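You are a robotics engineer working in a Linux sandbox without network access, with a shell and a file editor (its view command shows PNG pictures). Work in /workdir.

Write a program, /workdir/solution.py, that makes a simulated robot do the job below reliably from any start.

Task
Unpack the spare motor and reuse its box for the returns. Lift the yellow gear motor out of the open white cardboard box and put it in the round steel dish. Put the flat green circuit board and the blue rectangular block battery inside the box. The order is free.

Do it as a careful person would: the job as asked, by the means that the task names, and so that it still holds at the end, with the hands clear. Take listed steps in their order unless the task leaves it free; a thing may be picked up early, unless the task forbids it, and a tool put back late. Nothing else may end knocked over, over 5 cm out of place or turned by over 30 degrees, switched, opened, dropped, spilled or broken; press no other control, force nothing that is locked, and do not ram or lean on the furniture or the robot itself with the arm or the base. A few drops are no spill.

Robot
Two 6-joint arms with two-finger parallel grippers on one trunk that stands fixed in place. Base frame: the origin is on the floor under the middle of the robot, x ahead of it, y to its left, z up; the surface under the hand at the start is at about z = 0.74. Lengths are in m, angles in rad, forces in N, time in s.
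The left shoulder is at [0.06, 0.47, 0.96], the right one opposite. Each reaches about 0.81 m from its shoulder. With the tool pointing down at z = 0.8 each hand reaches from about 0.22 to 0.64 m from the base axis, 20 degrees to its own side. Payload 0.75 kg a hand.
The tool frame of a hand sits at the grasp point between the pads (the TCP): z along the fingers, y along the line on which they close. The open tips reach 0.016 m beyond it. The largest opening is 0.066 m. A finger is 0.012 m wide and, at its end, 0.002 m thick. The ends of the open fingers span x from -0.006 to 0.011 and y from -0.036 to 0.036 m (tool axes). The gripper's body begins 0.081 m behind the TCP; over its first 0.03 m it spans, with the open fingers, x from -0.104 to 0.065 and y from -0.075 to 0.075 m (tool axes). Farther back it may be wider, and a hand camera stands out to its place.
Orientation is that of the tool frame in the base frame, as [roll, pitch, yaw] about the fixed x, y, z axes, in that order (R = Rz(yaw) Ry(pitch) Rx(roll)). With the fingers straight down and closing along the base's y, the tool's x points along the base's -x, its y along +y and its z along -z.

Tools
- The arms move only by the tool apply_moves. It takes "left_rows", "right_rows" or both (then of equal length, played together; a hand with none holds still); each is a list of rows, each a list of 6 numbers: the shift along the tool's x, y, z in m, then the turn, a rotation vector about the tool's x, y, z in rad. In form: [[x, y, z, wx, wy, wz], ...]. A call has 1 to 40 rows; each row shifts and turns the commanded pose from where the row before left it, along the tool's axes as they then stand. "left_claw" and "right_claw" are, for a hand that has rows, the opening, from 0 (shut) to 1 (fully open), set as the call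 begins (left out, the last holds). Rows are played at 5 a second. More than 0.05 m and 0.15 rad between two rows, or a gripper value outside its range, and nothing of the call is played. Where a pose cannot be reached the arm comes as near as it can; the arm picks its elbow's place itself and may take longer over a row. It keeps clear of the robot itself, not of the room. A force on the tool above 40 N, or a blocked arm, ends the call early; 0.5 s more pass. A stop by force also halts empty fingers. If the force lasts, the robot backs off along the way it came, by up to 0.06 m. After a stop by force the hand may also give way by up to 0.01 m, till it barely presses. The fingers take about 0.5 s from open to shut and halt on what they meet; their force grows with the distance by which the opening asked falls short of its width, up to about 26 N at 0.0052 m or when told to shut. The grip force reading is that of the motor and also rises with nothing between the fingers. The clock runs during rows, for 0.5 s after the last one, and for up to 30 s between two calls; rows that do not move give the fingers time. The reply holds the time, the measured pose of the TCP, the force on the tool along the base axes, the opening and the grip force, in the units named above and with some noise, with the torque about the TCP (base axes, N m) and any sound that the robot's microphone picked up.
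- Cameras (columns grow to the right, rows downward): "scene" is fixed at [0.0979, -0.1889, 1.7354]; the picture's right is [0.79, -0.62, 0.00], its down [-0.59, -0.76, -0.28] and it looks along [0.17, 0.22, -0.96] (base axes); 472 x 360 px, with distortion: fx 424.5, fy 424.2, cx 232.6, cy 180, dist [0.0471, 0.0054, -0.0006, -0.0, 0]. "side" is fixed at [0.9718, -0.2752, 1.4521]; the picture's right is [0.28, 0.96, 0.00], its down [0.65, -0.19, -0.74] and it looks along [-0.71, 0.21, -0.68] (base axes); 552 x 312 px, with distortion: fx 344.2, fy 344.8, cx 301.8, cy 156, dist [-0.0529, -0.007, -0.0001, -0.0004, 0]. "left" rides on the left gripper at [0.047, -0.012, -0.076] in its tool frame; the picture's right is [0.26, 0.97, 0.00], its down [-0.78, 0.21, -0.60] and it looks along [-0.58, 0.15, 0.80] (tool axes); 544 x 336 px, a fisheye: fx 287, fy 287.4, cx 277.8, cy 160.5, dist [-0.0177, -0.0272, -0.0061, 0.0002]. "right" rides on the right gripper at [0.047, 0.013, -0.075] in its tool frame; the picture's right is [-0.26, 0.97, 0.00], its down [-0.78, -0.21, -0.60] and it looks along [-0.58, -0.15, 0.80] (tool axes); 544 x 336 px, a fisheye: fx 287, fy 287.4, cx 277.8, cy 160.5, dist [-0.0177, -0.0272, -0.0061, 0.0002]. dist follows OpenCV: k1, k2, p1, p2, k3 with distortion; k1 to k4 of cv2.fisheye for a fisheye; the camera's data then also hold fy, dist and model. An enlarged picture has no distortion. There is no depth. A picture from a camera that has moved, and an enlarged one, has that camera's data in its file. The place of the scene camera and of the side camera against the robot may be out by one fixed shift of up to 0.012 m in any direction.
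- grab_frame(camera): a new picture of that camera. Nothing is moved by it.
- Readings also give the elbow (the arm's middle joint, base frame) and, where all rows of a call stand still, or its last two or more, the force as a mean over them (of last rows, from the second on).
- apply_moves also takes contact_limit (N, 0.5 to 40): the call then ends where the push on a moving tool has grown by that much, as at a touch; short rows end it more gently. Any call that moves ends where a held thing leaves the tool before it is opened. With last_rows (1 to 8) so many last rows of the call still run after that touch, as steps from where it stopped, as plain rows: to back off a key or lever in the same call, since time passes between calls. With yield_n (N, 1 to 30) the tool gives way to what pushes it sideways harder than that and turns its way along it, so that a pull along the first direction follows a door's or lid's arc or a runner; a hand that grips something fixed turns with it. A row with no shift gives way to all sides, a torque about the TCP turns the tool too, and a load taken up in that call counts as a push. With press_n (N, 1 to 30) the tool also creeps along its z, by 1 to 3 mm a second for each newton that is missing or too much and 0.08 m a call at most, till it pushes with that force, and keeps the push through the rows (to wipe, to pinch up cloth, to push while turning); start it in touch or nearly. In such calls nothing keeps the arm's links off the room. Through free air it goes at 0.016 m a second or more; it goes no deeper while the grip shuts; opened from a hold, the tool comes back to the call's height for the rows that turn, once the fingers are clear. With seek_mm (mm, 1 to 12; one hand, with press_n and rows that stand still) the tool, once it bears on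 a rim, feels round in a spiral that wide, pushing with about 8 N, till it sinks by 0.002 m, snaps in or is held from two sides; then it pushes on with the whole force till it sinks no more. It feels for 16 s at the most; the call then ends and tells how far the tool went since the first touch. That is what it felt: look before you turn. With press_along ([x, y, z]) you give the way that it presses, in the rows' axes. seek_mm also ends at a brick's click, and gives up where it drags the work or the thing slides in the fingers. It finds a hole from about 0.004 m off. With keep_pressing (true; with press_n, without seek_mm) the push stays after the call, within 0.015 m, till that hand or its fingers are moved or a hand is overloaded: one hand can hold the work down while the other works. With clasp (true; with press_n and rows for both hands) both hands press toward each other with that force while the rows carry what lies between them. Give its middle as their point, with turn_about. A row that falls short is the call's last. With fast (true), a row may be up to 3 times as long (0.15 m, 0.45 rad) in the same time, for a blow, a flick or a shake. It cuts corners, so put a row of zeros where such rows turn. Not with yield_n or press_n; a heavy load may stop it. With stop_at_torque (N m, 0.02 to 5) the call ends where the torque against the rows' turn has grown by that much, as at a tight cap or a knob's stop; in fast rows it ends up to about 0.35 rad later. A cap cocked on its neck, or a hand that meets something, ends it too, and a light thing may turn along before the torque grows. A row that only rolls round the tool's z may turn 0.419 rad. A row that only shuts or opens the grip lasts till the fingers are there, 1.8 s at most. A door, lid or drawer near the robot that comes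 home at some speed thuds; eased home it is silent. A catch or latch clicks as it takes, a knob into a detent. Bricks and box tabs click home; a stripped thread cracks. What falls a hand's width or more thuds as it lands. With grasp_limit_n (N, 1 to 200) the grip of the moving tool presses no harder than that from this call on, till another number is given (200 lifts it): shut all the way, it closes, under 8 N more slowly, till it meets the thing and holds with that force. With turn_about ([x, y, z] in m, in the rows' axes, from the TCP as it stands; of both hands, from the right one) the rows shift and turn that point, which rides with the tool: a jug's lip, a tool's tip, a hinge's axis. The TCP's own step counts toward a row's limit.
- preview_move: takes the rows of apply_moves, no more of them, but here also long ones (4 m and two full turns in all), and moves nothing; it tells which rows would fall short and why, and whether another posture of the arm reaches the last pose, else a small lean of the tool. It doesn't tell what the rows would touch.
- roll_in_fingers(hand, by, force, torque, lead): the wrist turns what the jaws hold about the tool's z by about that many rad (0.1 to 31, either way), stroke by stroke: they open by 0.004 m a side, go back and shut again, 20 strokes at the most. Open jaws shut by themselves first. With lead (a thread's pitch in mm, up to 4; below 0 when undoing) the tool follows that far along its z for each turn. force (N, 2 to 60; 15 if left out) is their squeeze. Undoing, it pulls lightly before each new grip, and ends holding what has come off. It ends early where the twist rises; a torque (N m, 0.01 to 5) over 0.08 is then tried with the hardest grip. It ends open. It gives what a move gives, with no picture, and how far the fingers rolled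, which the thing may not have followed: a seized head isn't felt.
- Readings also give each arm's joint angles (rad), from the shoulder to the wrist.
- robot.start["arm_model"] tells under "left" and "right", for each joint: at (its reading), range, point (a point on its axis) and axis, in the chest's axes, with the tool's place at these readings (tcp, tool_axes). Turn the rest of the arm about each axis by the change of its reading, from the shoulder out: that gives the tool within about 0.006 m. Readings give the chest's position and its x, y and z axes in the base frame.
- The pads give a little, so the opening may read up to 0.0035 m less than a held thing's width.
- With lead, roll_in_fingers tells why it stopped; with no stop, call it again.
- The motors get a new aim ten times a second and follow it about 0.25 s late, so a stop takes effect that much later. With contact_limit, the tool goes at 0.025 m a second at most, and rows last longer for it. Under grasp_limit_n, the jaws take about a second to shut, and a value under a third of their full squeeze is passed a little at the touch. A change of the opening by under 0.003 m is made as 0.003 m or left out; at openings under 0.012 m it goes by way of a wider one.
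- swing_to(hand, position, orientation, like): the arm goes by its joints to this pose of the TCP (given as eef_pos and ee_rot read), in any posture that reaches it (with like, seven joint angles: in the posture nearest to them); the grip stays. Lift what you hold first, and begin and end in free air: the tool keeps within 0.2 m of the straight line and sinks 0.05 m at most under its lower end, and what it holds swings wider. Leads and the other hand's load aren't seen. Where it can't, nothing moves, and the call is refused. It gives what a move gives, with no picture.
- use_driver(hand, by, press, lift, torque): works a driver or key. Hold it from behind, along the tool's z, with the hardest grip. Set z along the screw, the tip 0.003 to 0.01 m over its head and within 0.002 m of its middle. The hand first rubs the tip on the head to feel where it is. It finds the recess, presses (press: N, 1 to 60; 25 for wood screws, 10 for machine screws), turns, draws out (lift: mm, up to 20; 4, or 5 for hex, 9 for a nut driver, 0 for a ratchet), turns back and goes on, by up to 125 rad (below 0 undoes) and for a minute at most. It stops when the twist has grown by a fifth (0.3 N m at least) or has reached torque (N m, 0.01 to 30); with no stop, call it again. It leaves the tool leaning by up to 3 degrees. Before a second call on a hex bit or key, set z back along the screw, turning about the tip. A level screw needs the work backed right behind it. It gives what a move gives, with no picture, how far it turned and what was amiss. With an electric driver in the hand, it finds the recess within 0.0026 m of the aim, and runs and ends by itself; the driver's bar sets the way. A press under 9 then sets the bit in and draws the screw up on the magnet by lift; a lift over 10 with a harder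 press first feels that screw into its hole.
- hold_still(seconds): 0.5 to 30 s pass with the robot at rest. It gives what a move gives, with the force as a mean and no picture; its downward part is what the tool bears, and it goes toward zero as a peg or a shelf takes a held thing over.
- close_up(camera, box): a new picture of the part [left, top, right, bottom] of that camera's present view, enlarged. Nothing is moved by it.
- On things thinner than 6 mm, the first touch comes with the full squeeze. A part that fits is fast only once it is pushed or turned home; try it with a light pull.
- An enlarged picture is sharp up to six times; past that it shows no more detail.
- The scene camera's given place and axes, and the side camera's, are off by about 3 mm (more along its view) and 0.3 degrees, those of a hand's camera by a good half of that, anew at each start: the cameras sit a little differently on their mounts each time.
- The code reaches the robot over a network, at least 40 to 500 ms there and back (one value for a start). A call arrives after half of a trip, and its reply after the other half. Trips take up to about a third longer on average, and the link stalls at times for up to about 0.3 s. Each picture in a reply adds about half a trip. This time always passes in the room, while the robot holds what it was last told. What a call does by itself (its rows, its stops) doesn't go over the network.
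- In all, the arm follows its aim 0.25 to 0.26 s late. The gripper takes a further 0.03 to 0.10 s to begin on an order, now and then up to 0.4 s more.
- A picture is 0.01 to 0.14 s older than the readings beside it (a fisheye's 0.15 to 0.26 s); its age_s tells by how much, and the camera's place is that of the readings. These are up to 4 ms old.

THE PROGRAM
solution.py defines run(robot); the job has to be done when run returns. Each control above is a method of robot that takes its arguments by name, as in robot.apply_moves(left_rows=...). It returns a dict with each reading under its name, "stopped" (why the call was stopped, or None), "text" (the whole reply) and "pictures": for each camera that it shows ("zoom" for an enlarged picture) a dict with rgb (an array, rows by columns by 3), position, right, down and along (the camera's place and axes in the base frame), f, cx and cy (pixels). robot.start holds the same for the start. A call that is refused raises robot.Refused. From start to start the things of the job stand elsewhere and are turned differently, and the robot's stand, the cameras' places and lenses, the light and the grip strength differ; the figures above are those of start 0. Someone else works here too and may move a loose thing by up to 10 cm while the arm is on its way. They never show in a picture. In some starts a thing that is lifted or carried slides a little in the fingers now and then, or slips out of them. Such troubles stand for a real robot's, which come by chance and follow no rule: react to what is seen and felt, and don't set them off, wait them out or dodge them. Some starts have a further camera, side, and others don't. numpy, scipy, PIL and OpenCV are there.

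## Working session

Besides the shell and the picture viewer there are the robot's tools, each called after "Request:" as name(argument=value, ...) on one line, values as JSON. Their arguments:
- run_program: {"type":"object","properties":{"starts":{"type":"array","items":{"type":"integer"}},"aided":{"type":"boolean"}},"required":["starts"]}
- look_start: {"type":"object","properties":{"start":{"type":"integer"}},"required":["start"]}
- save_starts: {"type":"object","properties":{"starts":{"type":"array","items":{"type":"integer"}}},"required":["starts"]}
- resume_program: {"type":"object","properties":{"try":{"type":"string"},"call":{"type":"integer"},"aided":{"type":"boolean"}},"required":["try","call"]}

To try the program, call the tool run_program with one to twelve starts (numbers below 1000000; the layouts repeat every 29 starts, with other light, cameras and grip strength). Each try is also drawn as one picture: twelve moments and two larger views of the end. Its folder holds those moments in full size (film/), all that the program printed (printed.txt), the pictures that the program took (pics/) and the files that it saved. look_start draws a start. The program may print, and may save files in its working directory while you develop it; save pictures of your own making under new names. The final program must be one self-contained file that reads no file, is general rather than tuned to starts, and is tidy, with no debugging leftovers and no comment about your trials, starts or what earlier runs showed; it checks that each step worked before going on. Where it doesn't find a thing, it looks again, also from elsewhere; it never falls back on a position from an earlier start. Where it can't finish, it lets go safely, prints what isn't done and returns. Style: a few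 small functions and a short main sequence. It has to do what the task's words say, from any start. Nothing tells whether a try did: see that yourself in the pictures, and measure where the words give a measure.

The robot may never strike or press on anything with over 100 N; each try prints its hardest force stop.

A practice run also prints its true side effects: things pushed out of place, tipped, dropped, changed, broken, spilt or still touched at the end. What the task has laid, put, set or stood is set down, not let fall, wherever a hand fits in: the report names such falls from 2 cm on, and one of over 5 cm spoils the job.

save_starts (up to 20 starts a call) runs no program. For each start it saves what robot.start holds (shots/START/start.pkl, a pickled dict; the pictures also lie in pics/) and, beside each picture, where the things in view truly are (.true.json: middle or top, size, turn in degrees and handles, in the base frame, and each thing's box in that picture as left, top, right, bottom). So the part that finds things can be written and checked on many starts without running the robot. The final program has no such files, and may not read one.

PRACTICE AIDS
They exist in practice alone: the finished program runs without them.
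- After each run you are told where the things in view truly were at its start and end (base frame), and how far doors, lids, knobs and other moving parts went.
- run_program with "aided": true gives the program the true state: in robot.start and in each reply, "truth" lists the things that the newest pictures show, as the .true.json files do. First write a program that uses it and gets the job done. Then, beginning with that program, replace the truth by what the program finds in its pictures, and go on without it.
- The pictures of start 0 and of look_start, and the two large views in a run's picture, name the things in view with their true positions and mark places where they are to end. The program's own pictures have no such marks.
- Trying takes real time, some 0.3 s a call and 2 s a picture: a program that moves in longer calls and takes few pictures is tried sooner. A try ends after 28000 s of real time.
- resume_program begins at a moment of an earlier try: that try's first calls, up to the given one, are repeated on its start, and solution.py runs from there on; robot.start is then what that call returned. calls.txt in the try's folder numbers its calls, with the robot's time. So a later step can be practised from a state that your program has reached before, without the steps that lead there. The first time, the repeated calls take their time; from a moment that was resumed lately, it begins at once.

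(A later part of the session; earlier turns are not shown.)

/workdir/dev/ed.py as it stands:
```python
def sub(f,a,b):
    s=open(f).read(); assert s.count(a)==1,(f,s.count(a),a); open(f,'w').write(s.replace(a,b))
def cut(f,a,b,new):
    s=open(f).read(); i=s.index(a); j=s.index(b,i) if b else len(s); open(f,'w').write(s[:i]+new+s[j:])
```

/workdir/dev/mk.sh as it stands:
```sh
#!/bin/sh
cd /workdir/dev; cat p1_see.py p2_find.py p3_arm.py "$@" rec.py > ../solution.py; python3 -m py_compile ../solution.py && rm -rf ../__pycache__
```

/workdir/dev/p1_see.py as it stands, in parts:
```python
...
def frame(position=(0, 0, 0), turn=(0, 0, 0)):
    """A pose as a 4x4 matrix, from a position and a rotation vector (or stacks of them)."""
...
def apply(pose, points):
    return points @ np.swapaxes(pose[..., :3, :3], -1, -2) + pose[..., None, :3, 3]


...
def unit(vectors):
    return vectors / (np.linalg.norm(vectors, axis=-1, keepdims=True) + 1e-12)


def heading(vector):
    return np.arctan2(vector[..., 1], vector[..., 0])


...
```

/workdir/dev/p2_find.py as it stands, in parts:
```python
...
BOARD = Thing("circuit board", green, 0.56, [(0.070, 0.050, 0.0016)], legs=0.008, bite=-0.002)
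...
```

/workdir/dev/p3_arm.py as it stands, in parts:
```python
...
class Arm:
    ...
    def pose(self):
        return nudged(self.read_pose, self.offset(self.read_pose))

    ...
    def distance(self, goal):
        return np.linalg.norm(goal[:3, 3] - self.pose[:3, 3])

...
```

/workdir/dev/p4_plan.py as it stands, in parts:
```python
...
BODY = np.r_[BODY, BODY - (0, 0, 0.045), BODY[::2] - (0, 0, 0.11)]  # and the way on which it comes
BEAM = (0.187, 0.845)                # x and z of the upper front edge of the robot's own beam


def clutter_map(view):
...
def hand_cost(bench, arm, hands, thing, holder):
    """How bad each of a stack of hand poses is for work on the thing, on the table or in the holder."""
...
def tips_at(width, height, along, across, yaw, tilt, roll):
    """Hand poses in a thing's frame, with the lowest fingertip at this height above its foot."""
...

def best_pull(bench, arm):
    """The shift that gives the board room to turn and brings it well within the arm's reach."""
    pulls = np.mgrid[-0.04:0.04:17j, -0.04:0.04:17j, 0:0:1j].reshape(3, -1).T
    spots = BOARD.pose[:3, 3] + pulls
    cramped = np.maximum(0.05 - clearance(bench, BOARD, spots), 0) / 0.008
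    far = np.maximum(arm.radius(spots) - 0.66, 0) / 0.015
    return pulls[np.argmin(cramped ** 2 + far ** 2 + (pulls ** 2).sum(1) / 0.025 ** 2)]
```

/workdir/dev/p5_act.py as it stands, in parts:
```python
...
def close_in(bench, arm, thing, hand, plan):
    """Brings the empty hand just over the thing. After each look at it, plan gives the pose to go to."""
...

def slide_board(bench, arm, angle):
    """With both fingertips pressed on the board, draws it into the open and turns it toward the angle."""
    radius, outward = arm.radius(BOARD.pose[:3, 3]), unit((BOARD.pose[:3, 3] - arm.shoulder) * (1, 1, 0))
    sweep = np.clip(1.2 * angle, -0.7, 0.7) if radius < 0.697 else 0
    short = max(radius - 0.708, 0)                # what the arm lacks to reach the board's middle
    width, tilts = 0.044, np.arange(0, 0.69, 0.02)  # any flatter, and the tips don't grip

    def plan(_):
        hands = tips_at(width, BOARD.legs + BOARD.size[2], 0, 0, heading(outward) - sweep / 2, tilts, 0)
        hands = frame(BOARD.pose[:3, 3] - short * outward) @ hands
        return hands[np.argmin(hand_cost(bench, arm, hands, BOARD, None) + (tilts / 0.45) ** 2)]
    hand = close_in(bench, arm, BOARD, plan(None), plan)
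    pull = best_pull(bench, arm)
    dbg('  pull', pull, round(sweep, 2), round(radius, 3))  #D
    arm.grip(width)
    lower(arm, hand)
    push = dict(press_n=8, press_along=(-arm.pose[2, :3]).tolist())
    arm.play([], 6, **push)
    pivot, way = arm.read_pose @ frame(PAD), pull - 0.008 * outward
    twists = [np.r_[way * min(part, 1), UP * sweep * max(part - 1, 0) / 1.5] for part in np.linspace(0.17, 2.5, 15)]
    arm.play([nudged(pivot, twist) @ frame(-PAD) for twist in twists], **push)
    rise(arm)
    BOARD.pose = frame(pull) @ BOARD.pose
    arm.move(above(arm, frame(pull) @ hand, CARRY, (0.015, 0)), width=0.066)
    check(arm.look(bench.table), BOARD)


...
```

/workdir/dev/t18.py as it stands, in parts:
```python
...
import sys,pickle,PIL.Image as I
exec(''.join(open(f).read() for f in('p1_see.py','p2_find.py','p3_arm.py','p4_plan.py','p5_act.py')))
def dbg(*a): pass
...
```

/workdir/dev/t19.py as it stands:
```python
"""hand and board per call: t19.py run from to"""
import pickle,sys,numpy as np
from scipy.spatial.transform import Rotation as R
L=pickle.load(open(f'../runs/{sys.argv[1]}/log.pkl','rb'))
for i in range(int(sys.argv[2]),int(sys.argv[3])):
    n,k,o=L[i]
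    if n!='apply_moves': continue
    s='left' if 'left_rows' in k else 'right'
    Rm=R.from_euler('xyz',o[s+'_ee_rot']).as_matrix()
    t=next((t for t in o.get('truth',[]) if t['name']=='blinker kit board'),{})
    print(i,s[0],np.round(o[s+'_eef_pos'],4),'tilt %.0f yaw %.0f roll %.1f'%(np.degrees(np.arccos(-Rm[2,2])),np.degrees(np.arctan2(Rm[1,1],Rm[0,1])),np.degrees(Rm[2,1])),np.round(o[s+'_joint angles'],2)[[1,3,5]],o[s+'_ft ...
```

```bash
cd /workdir/dev; python - <<'E'
from ed import *
cut('p5_act.py','def slide_board','    pull = best_pull','''def slide_board(bench, arm, angle):
    """With the fingertips pressed on the board, draws it into the open and turns it toward the angle."""
    radius, outward = arm.radius(BOARD.pose[:3, 3]), unit((BOARD.pose[:3, 3] - arm.shoulder) * (1, 1, 0))
    sweep = np.clip(1.2 * angle, -0.7, 0.7) if radius < PRESS_RADIUS - 0.011 else 0
    width = 0.044 if radius < PRESS_RADIUS + 0.005 else 0.004

    def plan(_):
        return best_press(bench, arm, width, heading(outward) - sweep / 2)
    hand = close_in(bench, arm, BOARD, plan(None), plan)
''')
sub('p4_plan.py','''def best_pull(bench, arm):''','''def best_press(bench, arm, width, yaw):
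    """The hand's pose for pressing on the board, as near its middle as the arm reaches and well inside its feet."""
    spots = apply(BOARD.pose, np.mgrid[-0.025:0.025:11j, -0.015:0.015:7j, 0:0:1j].reshape(3, -1).T)
    spot = min(spots, key=lambda spot: BOARD.distance(spot) + 10 * max(arm.radius(spot), PRESS_RADIUS))
    tilts = np.arange(0, 0.69, 0.02)  # any flatter, and the pads' ends no longer touch it
    hands = frame(spot) @ tips_at(width, BOARD.legs + BOARD.size[2], 0, 0, yaw, tilts, 0)
    return hands[np.argmin(hand_cost(bench, arm, hands, BOARD, None) + (tilts / 0.45) ** 2)]


def best_pull(bench, arm):''')
sub('p4_plan.py','''BEAM = (0.187, 0.845)                # x and z of the upper front edge of the robot's own beam
''','''BEAM = (0.187, 0.845)                # x and z of the upper front edge of the robot's own beam
PRESS_RADIUS = 0.708                 # how far from the shoulder the pads can press on the board
''')
E
./mk.sh p4_plan.py p5_act.py; sed -n 76,82p ../runs/036_start119/calls.txt; sed -n 96,102p ../runs/036_start119/dbg.txt | cut -c1-120
```

```text
76 148.0 s apply_moves
77 149.0 s apply_moves
78 150.3 s apply_moves
79 151.6 s apply_moves
80 153.4 s apply_moves
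81 153.8 s grab_frame
82 156.8 s apply_moves
ways circuit board [((16.4), 'right', -27), ((32.4), 'right', None)]
      77 right to [ 0.588 -0.09   0.819] miss [ 1.5  1.1 -1.8  0.2 -0.  -0.3] [-1.4, -0.7, -7.5] 0.0659 0.537
      78 right to [ 0.575 -0.11   0.85 ] miss [ 2.8  1.7  5.2  0.3 -0.7 -0.1] [17.8, 10.4, -5.5] 0.0659 0.517
      79 right to [ 0.561 -0.13   0.88 ] miss [-0.5  1.4  2.   0.3  0.1  0. ] [16.0, 10.0, -4.4] 0.0659 0.5
      80 right to [ 0.524 -0.137  0.905] miss [ 0.6 -3.6  2.5 -0.4  0.1  0.1] [16.2, 9.5, -3.9] 0.0659 0.455
   look 81 right True [-0.9  0.4 -0.4  0.1  0.1  0. ]
   locate circuit board [((0.86), [0.666, -0.035], None), ((0.83), [0.665, -0.036], None), ((0.21), [0.605, 0.059], None
```

Request:
resume_program(try="036_start119", call=80, aided=true)

```text
start 119: the program ran to its end; ended at 406 s after 147 calls; force stops 0; side effects: none; picture: runs/037_start119/film.png
truly, at the start (base frame, m): gear motor middle [0.323, -0.001, 0.766], turned -1.0 degrees; parts dish top [0.303, 0.241, 0.754], turned -83.0 degrees; blinker kit board middle [0.611, -0.053, 0.746], turned 73.0 degrees; spares box middle [0.32, 0.001, 0.788], turned -1.0 degrees; block battery middle [0.344, -0.254, 0.764], turned -87.0 degrees; steel parts dish middle [0.303, 0.241, 0.761], turned -83.0 degrees; red probe middle [0.478, -0.215, 0.745], turned -90.0 degrees; soldering iron middle [0.506, 0.136, 0.78], turned -90.0 degrees; foam pad middle [0.32, 0.001, 0.748], turned -1.0 degrees; green rechargeable cell middle [0.496, -0.1, 0.748], turned -90.0 degrees; black probe middle [0.52, -0.215, 0.745], turned -90.0 degrees; orange rechargeable cell middle [0.511, -0.1, 0.748], turned -90.0 degrees; blue rechargeable cell middle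 [0.526, -0.1, 0.748], turned -90.0 degrees; cell tray middle [0.52, -0.1, 0.744], turned -90.0 degrees; iron stand middle [0.505, 0.122, 0.763], turned -90.0 degrees; purple rechargeable cell middle [0.541, -0.1, 0.748], turned -90.0 degrees
truly, at the end (base frame, m): gear motor middle [0.315, 0.242, 0.766], turned 54.0 degrees; parts dish top [0.303, 0.241, 0.754], turned -83.0 degrees; blinker kit board middle [0.337, 0.002, 0.754], turned 73.0 degrees; spares box middle [0.32, 0.001, 0.788], turned -1.0 degrees; block battery middle [0.331, 0.003, 0.783], turned -95.0 degrees; spares box lid middle [0.33, -0.5, 0.744], turned -90.0 degrees; microfibre cloth middle [0.339, 0.658, 0.761], its own corners [[0.384, 0.761, 0.743], [0.42, 0.645, 0.743], [0.289, 0.528, 0.743], [0.339, 0.717, 0.804]], 28% lying open; motor axle middle [0.338, 0.241, 0.763], turned to -0.0 degrees (shut 0.0, open 360.0); steel parts dish middle [0.303, 0.241, 0.761], turned -83.0 degrees; nail brush middle [0.5, 0.52, 0.757], turned -80.0 degrees; red test lead middle [0.49, -0.394, 0.746]; supply lead plug middle [0.513, 0.369, 0.768], turned -90.0 degrees; red test lead plug middle [0.56, -0.41, 0.779], turned -90.0 degrees; LED lamp board middle [0.505, 0.35, 0.749], turned -90.0 degrees; black test lead plug middle [0.56, -0.38, 0.779], turned -90.0 degrees
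truly, parts that move: voltage dial turns from 0 (shut) to 270 (open) degrees: 0 at the start, 0 to 0 on the way, 0 at the end; motor axle turns from 0 (shut) to 360 (open) degrees: -0 at the start, -0 to -0 on the way, -0 at the end; meter dial turns from 0 (shut) to 270 (open) degrees: 0 at the start, 0 to 0 on the way, 0 at the end; fan power key slides from 0 (shut) to 2 (open) mm: -0 at the start, -0 to -0 on the way, -0 at the end
Trouble: the circuit board slipped out of the fingers.
```

```bash
cd /workdir/dev; grep -n "ways\|TROUBLE\|  call \|err circ\|pull\|deliver\|gripped\|inside" ../runs/037_start119/dbg.txt | cut -c1-150; python ev.py 037; python t19.py 037_start119 29 37
```

```text
7:      err circuit board [3.1 1.3] -1 true [0.663, -0.036, 0.746] 71.0 0
25:ways circuit board [((16.7), 'right', -28), ((33.8), 'right', None)]
29:      err circuit board [2.6 1. ] -2 true [0.663, -0.036, 0.746] 71.0 0
33:      err circuit board [2.9 0.7] -2 true [0.663, -0.036, 0.746] 71.0 0
34:  pull [-0.04 -0.04  0.  ] 0 0.746
38:  call 33 stopped in row 3 (right hand): the force on the tool changed by as much as was asked; the commanded pose now lies on the row's line, as f
47:      err circuit board [2.2 0.4] 0 true [0.621, -0.071, 0.746] 71.0 0
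48:ways circuit board [((8.6), 'right', -26), ((11.6), 'right', None), ((32.1), 'right', None)]
53:      err circuit board [3.  0.6] 0 true [0.621, -0.071, 0.746] 71.0 0
57:      err circuit board [2.9 1. ] 0 true [0.621, -0.071, 0.746] 71.0 0
58:  pull [-0.01 -0.01  0.  ] -0.54 0.691
71:      err circuit board [2.1 0. ] 0 true [0.612, -0.079, 0.746] 43.0 0
72:ways circuit board [((5.2), 'right', None), ((10.9), 'right', -1), ((21.2), 'right', None)]
76:      err circuit board [2.3 0.4] 1 true [0.612, -0.079, 0.746] 43.0 0
82:      err circuit board [2.4 0.5] 0 true [0.612, -0.079, 0.746] 43.0 0
89:  call 75 stopped in row 3 (right hand): the force on the tool changed by as much as was asked; the commanded pose now lies on the row's line, as f
90:  gripped circuit board 0.0486
96:  deliver circuit board 2.2 ideal 0.1 right lean 6 [-0.0001 -0.0055  0.0356]
107:  call 90 stopped in row 2 (right hand): the held thing left the tool; the commanded pose is now the measured one ['stopped in row 2 (right hand):
108:TROUBLE 90 the circuit board slipped out of the fingers
117:      err circuit board [0.8 2.5] -1 true [0.337, 0.002, 0.754] 73.0 10
118:ways battery [((0.1), 'right', None), ((0.5), 'right', None)]
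136:  gripped battery 0.0163
142:  deliver battery 0.0 ideal 0.0 right lean 2 [ 0.0001 -0.0015  0.0489]
159:  call 138 stopped in row 2 (right hand): the force on the tool changed by as much as was asked; the commanded pose now lies on the row's line, as
165:   inside battery 1.84
037_start119 147
  moved board calls 34 35 by 51mm 1deg to [0.627, -0.066, 0.746] 0 hand 40>88mm
  moved board calls 36 37 by 7mm -1deg to [0.621, -0.071, 0.746] 0 hand 42>48mm
  moved board calls 53 54 by 5mm 0deg to [0.625, -0.067, 0.746] 0 hand 26>26mm
  moved board calls 54 55 by 12mm -27deg to [0.616, -0.075, 0.746] 0 hand 26>30mm
  moved board calls 56 57 by 4mm -1deg to [0.612, -0.079, 0.746] 0 hand 23>27mm
  hold board@76 w48.6 f33 rel[ 5.  5. 14.]: 82:[ 7.  4. 18.] t3 83:[ 6. -2. 23.] t22 end 90 22s SLIP
  hold batt@118 w16.3 f33 rel[ 0. -0.  3.]: 125:[-1. -2.  4.] t2 end 139 30s 
  moved batt calls 141 142 by 8mm -2deg to [0.331, 0.003, 0.783] 10 hand 28>61mm
  END {'motor': ([0.315, 0.242, 0.766], 0), 'board': ([0.337, 0.002, 0.754], 10), 'box': ([0.32, 0.001, 0.788], 0), 'batt': ([0.331, 0.003, 0.783], 10), 'dish': ([0.303, 0.241, 0.761], 0)}
29 r [ 0.6048 -0.0881  0.7921] tilt 39 yaw 127 roll 0.6 [0.93 1.13 0.41] [-13.9, -8.1, 4.5] [0.663, -0.036, 0.746] 71.0 0  
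30 r [ 0.6263 -0.0725  0.7872] tilt 39 yaw 127 roll 0.4 [1.05 0.91 0.51] [-16.1, -11.9, 3.7] [0.663, -0.036, 0.746] 71.0 0  
31 r [ 0.6331 -0.0676  0.7795] tilt 39 yaw 127 roll 0.3 [1.1  0.84 0.52] [-22.8, -16.6, 4.1] [0.663, -0.036, 0.746] 71.0 0  
32 r [ 0.6382 -0.0648  0.7714] tilt 41 yaw 127 roll 0.2 [1.13 0.83 0.46] [-16.2, -12.5, 5.8] [0.663, -0.036, 0.746] 71.0 0  
33 r [ 0.6399 -0.0607  0.7697] tilt 39 yaw 127 roll 0.7 [1.17 0.73 0.56] [-16.0, -11.3, 0.9] [0.663, -0.035, 0.746] 71.0 0  STOP
34 r [ 0.6441 -0.058   0.7691] tilt 41 yaw 127 roll 0.6 [1.19 0.71 0.53] [-20.2, -13.5, 12.2] [0.666, -0.033, 0.746] 71.0 0 press 
35 r [ 0.606  -0.0939  0.7684] tilt 44 yaw 127 roll 0.5 [0.96 1.22 0.21] [10.7, 7.0, 11.5] [0.627, -0.066, 0.746] 72.0 0 press 
36 r [ 0.6055 -0.0943  0.7687] tilt 43 yaw 127 roll 0.5 [0.95 1.23 0.21] [13.5, 8.6, -1.6] [0.626, -0.066, 0.746] 72.0 0  
```

```bash
cd /workdir/dev; python t19.py 037_start119 75 92 | cut -c1-150; sed -n 96,110p ../runs/037_start119/dbg.txt | cut -c1-130
```

```text
75 r [ 0.613  -0.0842  0.7608] tilt 30 yaw 135 roll 1.2 [1.11 0.82 0.7 ] [21.0, 14.5, 0.0] [0.612, -0.079, 0.746] 43.0 0  STOP
76 r [ 0.6147 -0.0865  0.7608] tilt 30 yaw 135 roll 1.2 [1.11 0.82 0.7 ] [13.1, 5.9, -0.8] [0.613, -0.081, 0.746] 43.0 0  
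77 r [ 0.6136 -0.0858  0.7672] tilt 30 yaw 135 roll 1.3 [1.1  0.83 0.71] [4.0, 2.1, -8.2] [0.612, -0.08, 0.752] 43.0 0  
78 r [ 0.6167 -0.0831  0.7893] tilt 32 yaw 135 roll 1.0 [1.06 0.83 0.72] [21.4, 14.5, -8.8] [0.616, -0.077, 0.775] 44.0 1  
79 r [ 0.599  -0.0981  0.8187] tilt 30 yaw 135 roll 1.3 [0.92 0.99 0.72] [23.4, 14.4, -5.5] [0.598, -0.092, 0.804] 43.0 0  
80 r [ 0.5892 -0.1135  0.8495] tilt 30 yaw 135 roll 1.2 [0.81 1.11 0.72] [21.6, 13.4, -3.3] [0.588, -0.108, 0.835] 43.0 0  
81 r [ 0.5745 -0.1231  0.8846] tilt 31 yaw 135 roll 1.2 [0.69 1.21 0.73] [17.9, 12.3, -4.7] [0.574, -0.117, 0.87] 43.0 1  
82 r [ 0.5597 -0.1361  0.916 ] tilt 31 yaw 135 roll 1.2 [0.59 1.28 0.77] [17.0, 11.0, -3.0] [0.559, -0.131, 0.897] 43.0 3  
83 r [ 0.2184 -0.0123  0.9243] tilt 8 yaw -179 roll 0.3 [0.4  1.48 1.13] [-4.5, -15.6, -2.8] [0.22, -0.015, 0.901] 88.0 22  
85 r [ 0.3173 -0.009   0.9143] tilt 8 yaw -179 roll 1.9 [0.59 1.2  1.26] [-9.9, -14.8, -3.4] [0.318, -0.013, 0.891] 89.0 23  
86 r [ 0.3198 -0.0089  0.9124] tilt 8 yaw -179 roll 1.8 [0.59 1.2  1.25] [0.6, -1.2, 4.1] [0.32, -0.012, 0.89] 89.0 23  
87 r [ 0.3204 -0.0088  0.9002] tilt 8 yaw -179 roll 1.7 [0.6  1.23 1.21] [2.2, 2.8, 5.2] [0.321, -0.012, 0.877] 89.0 23  
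88 r [ 0.3204 -0.0088  0.8843] tilt 8 yaw -179 roll 2.1 [0.62 1.24 1.19] [-2.4, -4.7, 2.9] [0.321, -0.013, 0.861] 89.0 23  
89 r [ 0.3212 -0.0056  0.8732] tilt 8 yaw -179 roll 1.8 [0.64 1.25 1.15] [2.3, 3.3, 4.6] [0.321, -0.009, 0.85] 88.0 23  
90 r [ 0.3205 -0.0055  0.8608] tilt 8 yaw -179 roll 1.8 [0.66 1.26 1.12] [-3.2, -2.7, -1.1] [0.337, 0.002, 0.754] 73.0 10  STOP
91 r [ 0.321  -0.0058  0.8607] tilt 8 yaw -179 roll 1.6 [0.66 1.26 1.12] [1.1, 0.3, -0.2] [0.337, 0.002, 0.754] 73.0 10  
  deliver circuit board 2.2 ideal 0.1 right lean 6 [-0.0001 -0.0055  0.0356]
      83 right to [ 0.222 -0.005  0.914] miss [ 0.7 -3.9 11.   0.8 -1.8 -0.2] [-4.5, -15.6, -2.8] 0.0486 0.491
   look 84 right True [-1.7  0.1  0.   0.   0.2  0.1]
   rim box 0.72 [-0.3 -0.8  0.2]
      elsewhere 0.37
      err box [1.4 1. ] 0 true [0.32, 0.001, 0.788] -1.0 0
      85 right to [ 0.321 -0.008  0.914] miss [-1.9  1.9  0.3 -0.1  0.   0.1] [-9.9, -14.8, -3.4] 0.0486 0.531
      86 right to [ 0.321 -0.007  0.909] miss [ 0.5  1.5  3.1  0.2 -0.   0.1] [0.6, -1.2, 4.1] 0.0486 0.53
      87 right to [ 0.321 -0.006  0.899] miss [ 1.   0.4  1.1  0.3 -0.1 -0.1] [2.2, 2.8, 5.2] 0.0486 0.528
      88 right to [ 0.321 -0.005  0.886] miss [ 0.8 -1.1 -1.6 -0.4  0.3 -0.1] [-2.4, -4.7, 2.9] 0.0486 0.526
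      89 right to [ 0.321 -0.003  0.873] miss [ 1.4  0.7  0.6  0.1 -0.  -0.2] [2.3, 3.3, 4.6] 0.0486 0.525
  call 90 stopped in row 2 (right hand): the held thing left the tool; the commanded pose is now the measured one ['stopped in row
TROUBLE 90 the circuit board slipped out of the fingers
      93 right to [ 0.322 -0.003  0.886] miss [-1.  -1.6 -0.8  0.1 -0.  -0.1] [-0.1, -0.7, -9.4] 0.0301 0.528
      94 right to [ 0.322 -0.003  0.886] miss [ 0.5  0.6  3.8  0.4 -0.2 -0.1] [-2.5, -4.7, -7.1] 0.0301 0.528
```

```bash
cd /workdir/dev; for r in 020 021 022 023 029 030 036; do python ev.py $r | grep "hold board" | sed 's/  hold board@[0-9]* //' | cut -c1-150; done | awk '{n=gsub(/:\[/,":["); if(n>=2 || /SLIP/) print}'; for r in 020 021 022 023 029 030 036; do python ev.py $r | grep -c "hold board"; done | paste -sd+ | bc
```

```text
w48.8 f33 rel[ 6. 12. 28.]: 85:[ 6.  8. 29.] t1 86:[ 1.  1. 31.] t19 end 102 30s 
w48.9 f30 rel[ 4.  5. 13.]: 105:[ 6.  4. 17.] t4 109:[ 4.  5. 23.] t32 123:[ 1.  5. 20.] t7 end 125 34s 
w48.8 f33 rel[ 3.  5. 15.]: 104:[ 5.  5. 20.] t3 105:[ 5. -1. 21.] t27 end 121 29s 
w49.1 f33 rel[ 2.  1. 13.]: 118:[ 6.  4. 12.] t27 121:[ 6.  3. 14.] t31 end 133 28s 
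w49.0 f22 rel[ 8. -5.  9.]: 109:[ 9. -2. 11.] t23 122:[ 6. -5. 12.] t23 end 124 31s 
w49.1 f25 rel[ 4. -6. 12.]: 89:[ 7. -1. 12.] t21 102:[ 5. -1. 17.] t22 end 106 28s 
w48.9 f33 rel[ 2.  0. 10.]: 87:[ 3. -2. 15.] t20 89:[ 3. -2. 19.] t22 100:[ 2. -1. 17.] t1 end 102 28s 
w48.9 f28 rel[ 2. -4.  8.]: 146:[11. -0. 13.] t13 148:[ 7.  5. 12.] t19 160:[11. -1. 12.] t16 166:[ 8.  1. 12.] t16 end 175 38s 
w48.8 f26 rel[ 1.  3. 13.]: 122:[ 6. -1. 16.] t27 124:[ 7. -3. 20.] t38 135:[ 7. -2. 19.] t31 148:[ 3. -2. 17.] t13 end 150 50s 
w48.6 f33 rel[ 4. -7. 15.]: 158:[ 7. -1. 12.] t16 160:[ 7. -1. 16.] t16 end 174 28s 
w49.0 f22 rel[ 8. -5.  8.]: 107:[ 9. -2. 11.] t22 120:[ 7. -4. 11.] t23 end 123 32s 
w48.9 f28 rel[ 3. -3.  8.]: 137:[10. -0. 13.] t13 148:[ 7.  1. 12.] t16 end 152 27s 
w48.8 f25 rel[ 2.  3. 13.]: 85:[ 4.  2. 15.] t2 86:[ 8. -1. 18.] t29 100:[ 5. -1. 16.] t5 end 102 34s 
w49.0 f29 rel[-3. -4. 18.]: 108:[-11.   2.  16.] t27 122:[-10.  -1.  15.] t26 end 123 28s 
w48.8 f23 rel[16.  4. 15.]: 171:[17.  1. 14.] t11 173:[20.  2. 13.] t12 187:[16. -1. 14.] t10 end 200 55s 
w48.8 f33 rel[ 6.  5. 11.]: 156:[ 2.  1. 13.] t12 158:[ 3.  1. 18.] t9 end 173 31s 
w49.3 f33 rel[-18.  -0.  27.]: 149:[-16.   1.  29.] t2 150:[-8. -4. 29.] t6 156:[-6. -7. 30.] t6 158:[-8. -8. 27.] t5 end 159 23s 
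w48.8 f26 rel[6. 0. 9.]: 99:[13.  1. 14.] t2 112:[10.  2. 13.] t4 end 115 32s 
w49.0 f24 rel[ 7.  5. 11.]: 122:[ 4.  2. 14.] t11 124:[ 4.  1. 18.] t8 end 139 32s 
w48.8 f33 rel[ 1. -3. 14.]: 89:[-0.  3. 17.] t27 97:[ 3.  3. 20.] t32 end 104 27s 
w48.9 f33 rel[-0.  1. 15.]: 101:[ 1.  1. 17.] t3 105:[ 6.  4. 16.] t30 end 120 31s 
w49.0 f28 rel[ 9. -9. 23.]: 102:[11.  2. 18.] t30 116:[ 9. -1. 19.] t28 end 117 30s 
w48.7 f33 rel[ 5. -1.  9.]: 109:[12.  0. 10.] t11 123:[ 8.  1. 10.] t14 end 125 33s 
w49.0 f23 rel[ 2.  1. 10.]: 92:[ 3.  1. 13.] t0 93:[ 4.  0. 15.] t1 end 95 11s SLIP
w49.0 f24 rel[0. 2. 8.]: 123:[ 0.  2. 12.] t2 124:[ 4. -2. 12.] t8 end 142 40s 
w49.0 f25 rel[ 1. -2. 14.]: 100:[ 1. -2. 17.] t4 101:[ 3. -1. 18.] t6 110:[ 3.  1. 20.] t28 119:[ 2. -1. 18.] t18 end 120 29s 
w48.9 f30 rel[ 1. -3. 15.]: 104:[-7.  3. 12.] t26 116:[-5. -0. 13.] t26 end 119 33s 
w49.0 f30 rel[  3. -10.  20.]: 139:[ 3. -9. 22.] t0 143:[ 4. -1. 16.] t24 153:[ 3. -3. 15.] t24 end 158 28s 
w48.8 f33 rel[-1. -2. 10.]: 125:[  8. -12.  12.] t24 137:[ 10. -13.  16.] t27 end 141 29s 
w48.8 f33 rel[ 9.  4. 10.]: 108:[13.  5. 13.] t5 109:[14.  5. 15.] t6 end 119 24s 
w48.8 f33 rel[-4. -0. 12.]: 144:[-1.  3. 12.] t2 148:[-1.  5. 17.] t2 end 161 30s 
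w49.0 f23 rel[ 1. -2.  8.]: 110:[10. -0. 12.] t12 121:[ 7.  0. 12.] t14 end 126 29s 
w48.8 f33 rel[ 9. -1. 13.]: 111:[ 6.  1. 13.] t19 114:[ 7.  1. 16.] t16 end 122 25s bash: bc: command not found
```

```bash
cd /workdir/dev; ls; cat mk.sh; wc -l p1_see.py p2_find.py p3_arm.py p4_plan.py p5_act.py rec.py; cp ../solution.py build_038.py
```

```text
body.pkl
build_022.py
build_023.py
build_029.py
c9
cache9.py
col.py
common.py
d9.py
dr.sh
drop.py
drop2.py
ds
ds.py
e1.py
ed.py
ev.py
exp_a.py
exp_b.py
exp_c.py
exp_d.py
fitm.py
g0.png
g12.png
g18.png
g24.png
g6.png
good_020.py
h.png
h1.png
kin.py
lay.py
lib0.py
mk.sh
mk2.sh
mkrim.py
mot.py
o1.txt
o2.txt
ortho.py
p1_see.py
p2_021.py
p2_find.py
p2_old.py
p3_arm.py
p4_plan.py
p5_act.py
pics.py
plan_after.txt
plan_before.txt
prof.py
rec.py
reg.pkl
reg.py
replay.py
rim.pkl
rimvar.py
show.py
t10.py
t11.py
t12.py
t13.py
t14.py
t15.py
t16.py
t17.py
t18.py
t19.py
t2.py
t20.py
t3.py
t4.py
t5.py
t6.py
t7.py
t8.py
t9.py
t_find.py
v1.py
v10.py
v2.py
v3.py
v4.py
v5.py
v6.py
v7.py
v8.py
v9.py
#!/bin/sh
cd /workdir/dev; cat p1_see.py p2_find.py p3_arm.py "$@" rec.py > ../solution.py; python3 -m py_compile ../solution.py && rm -rf ../__pycache__
  245 p1_see.py
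  269 p2_find.py
  187 p3_arm.py
  165 p4_plan.py
  325 p5_act.py
   34 rec.py
 1225 total
```

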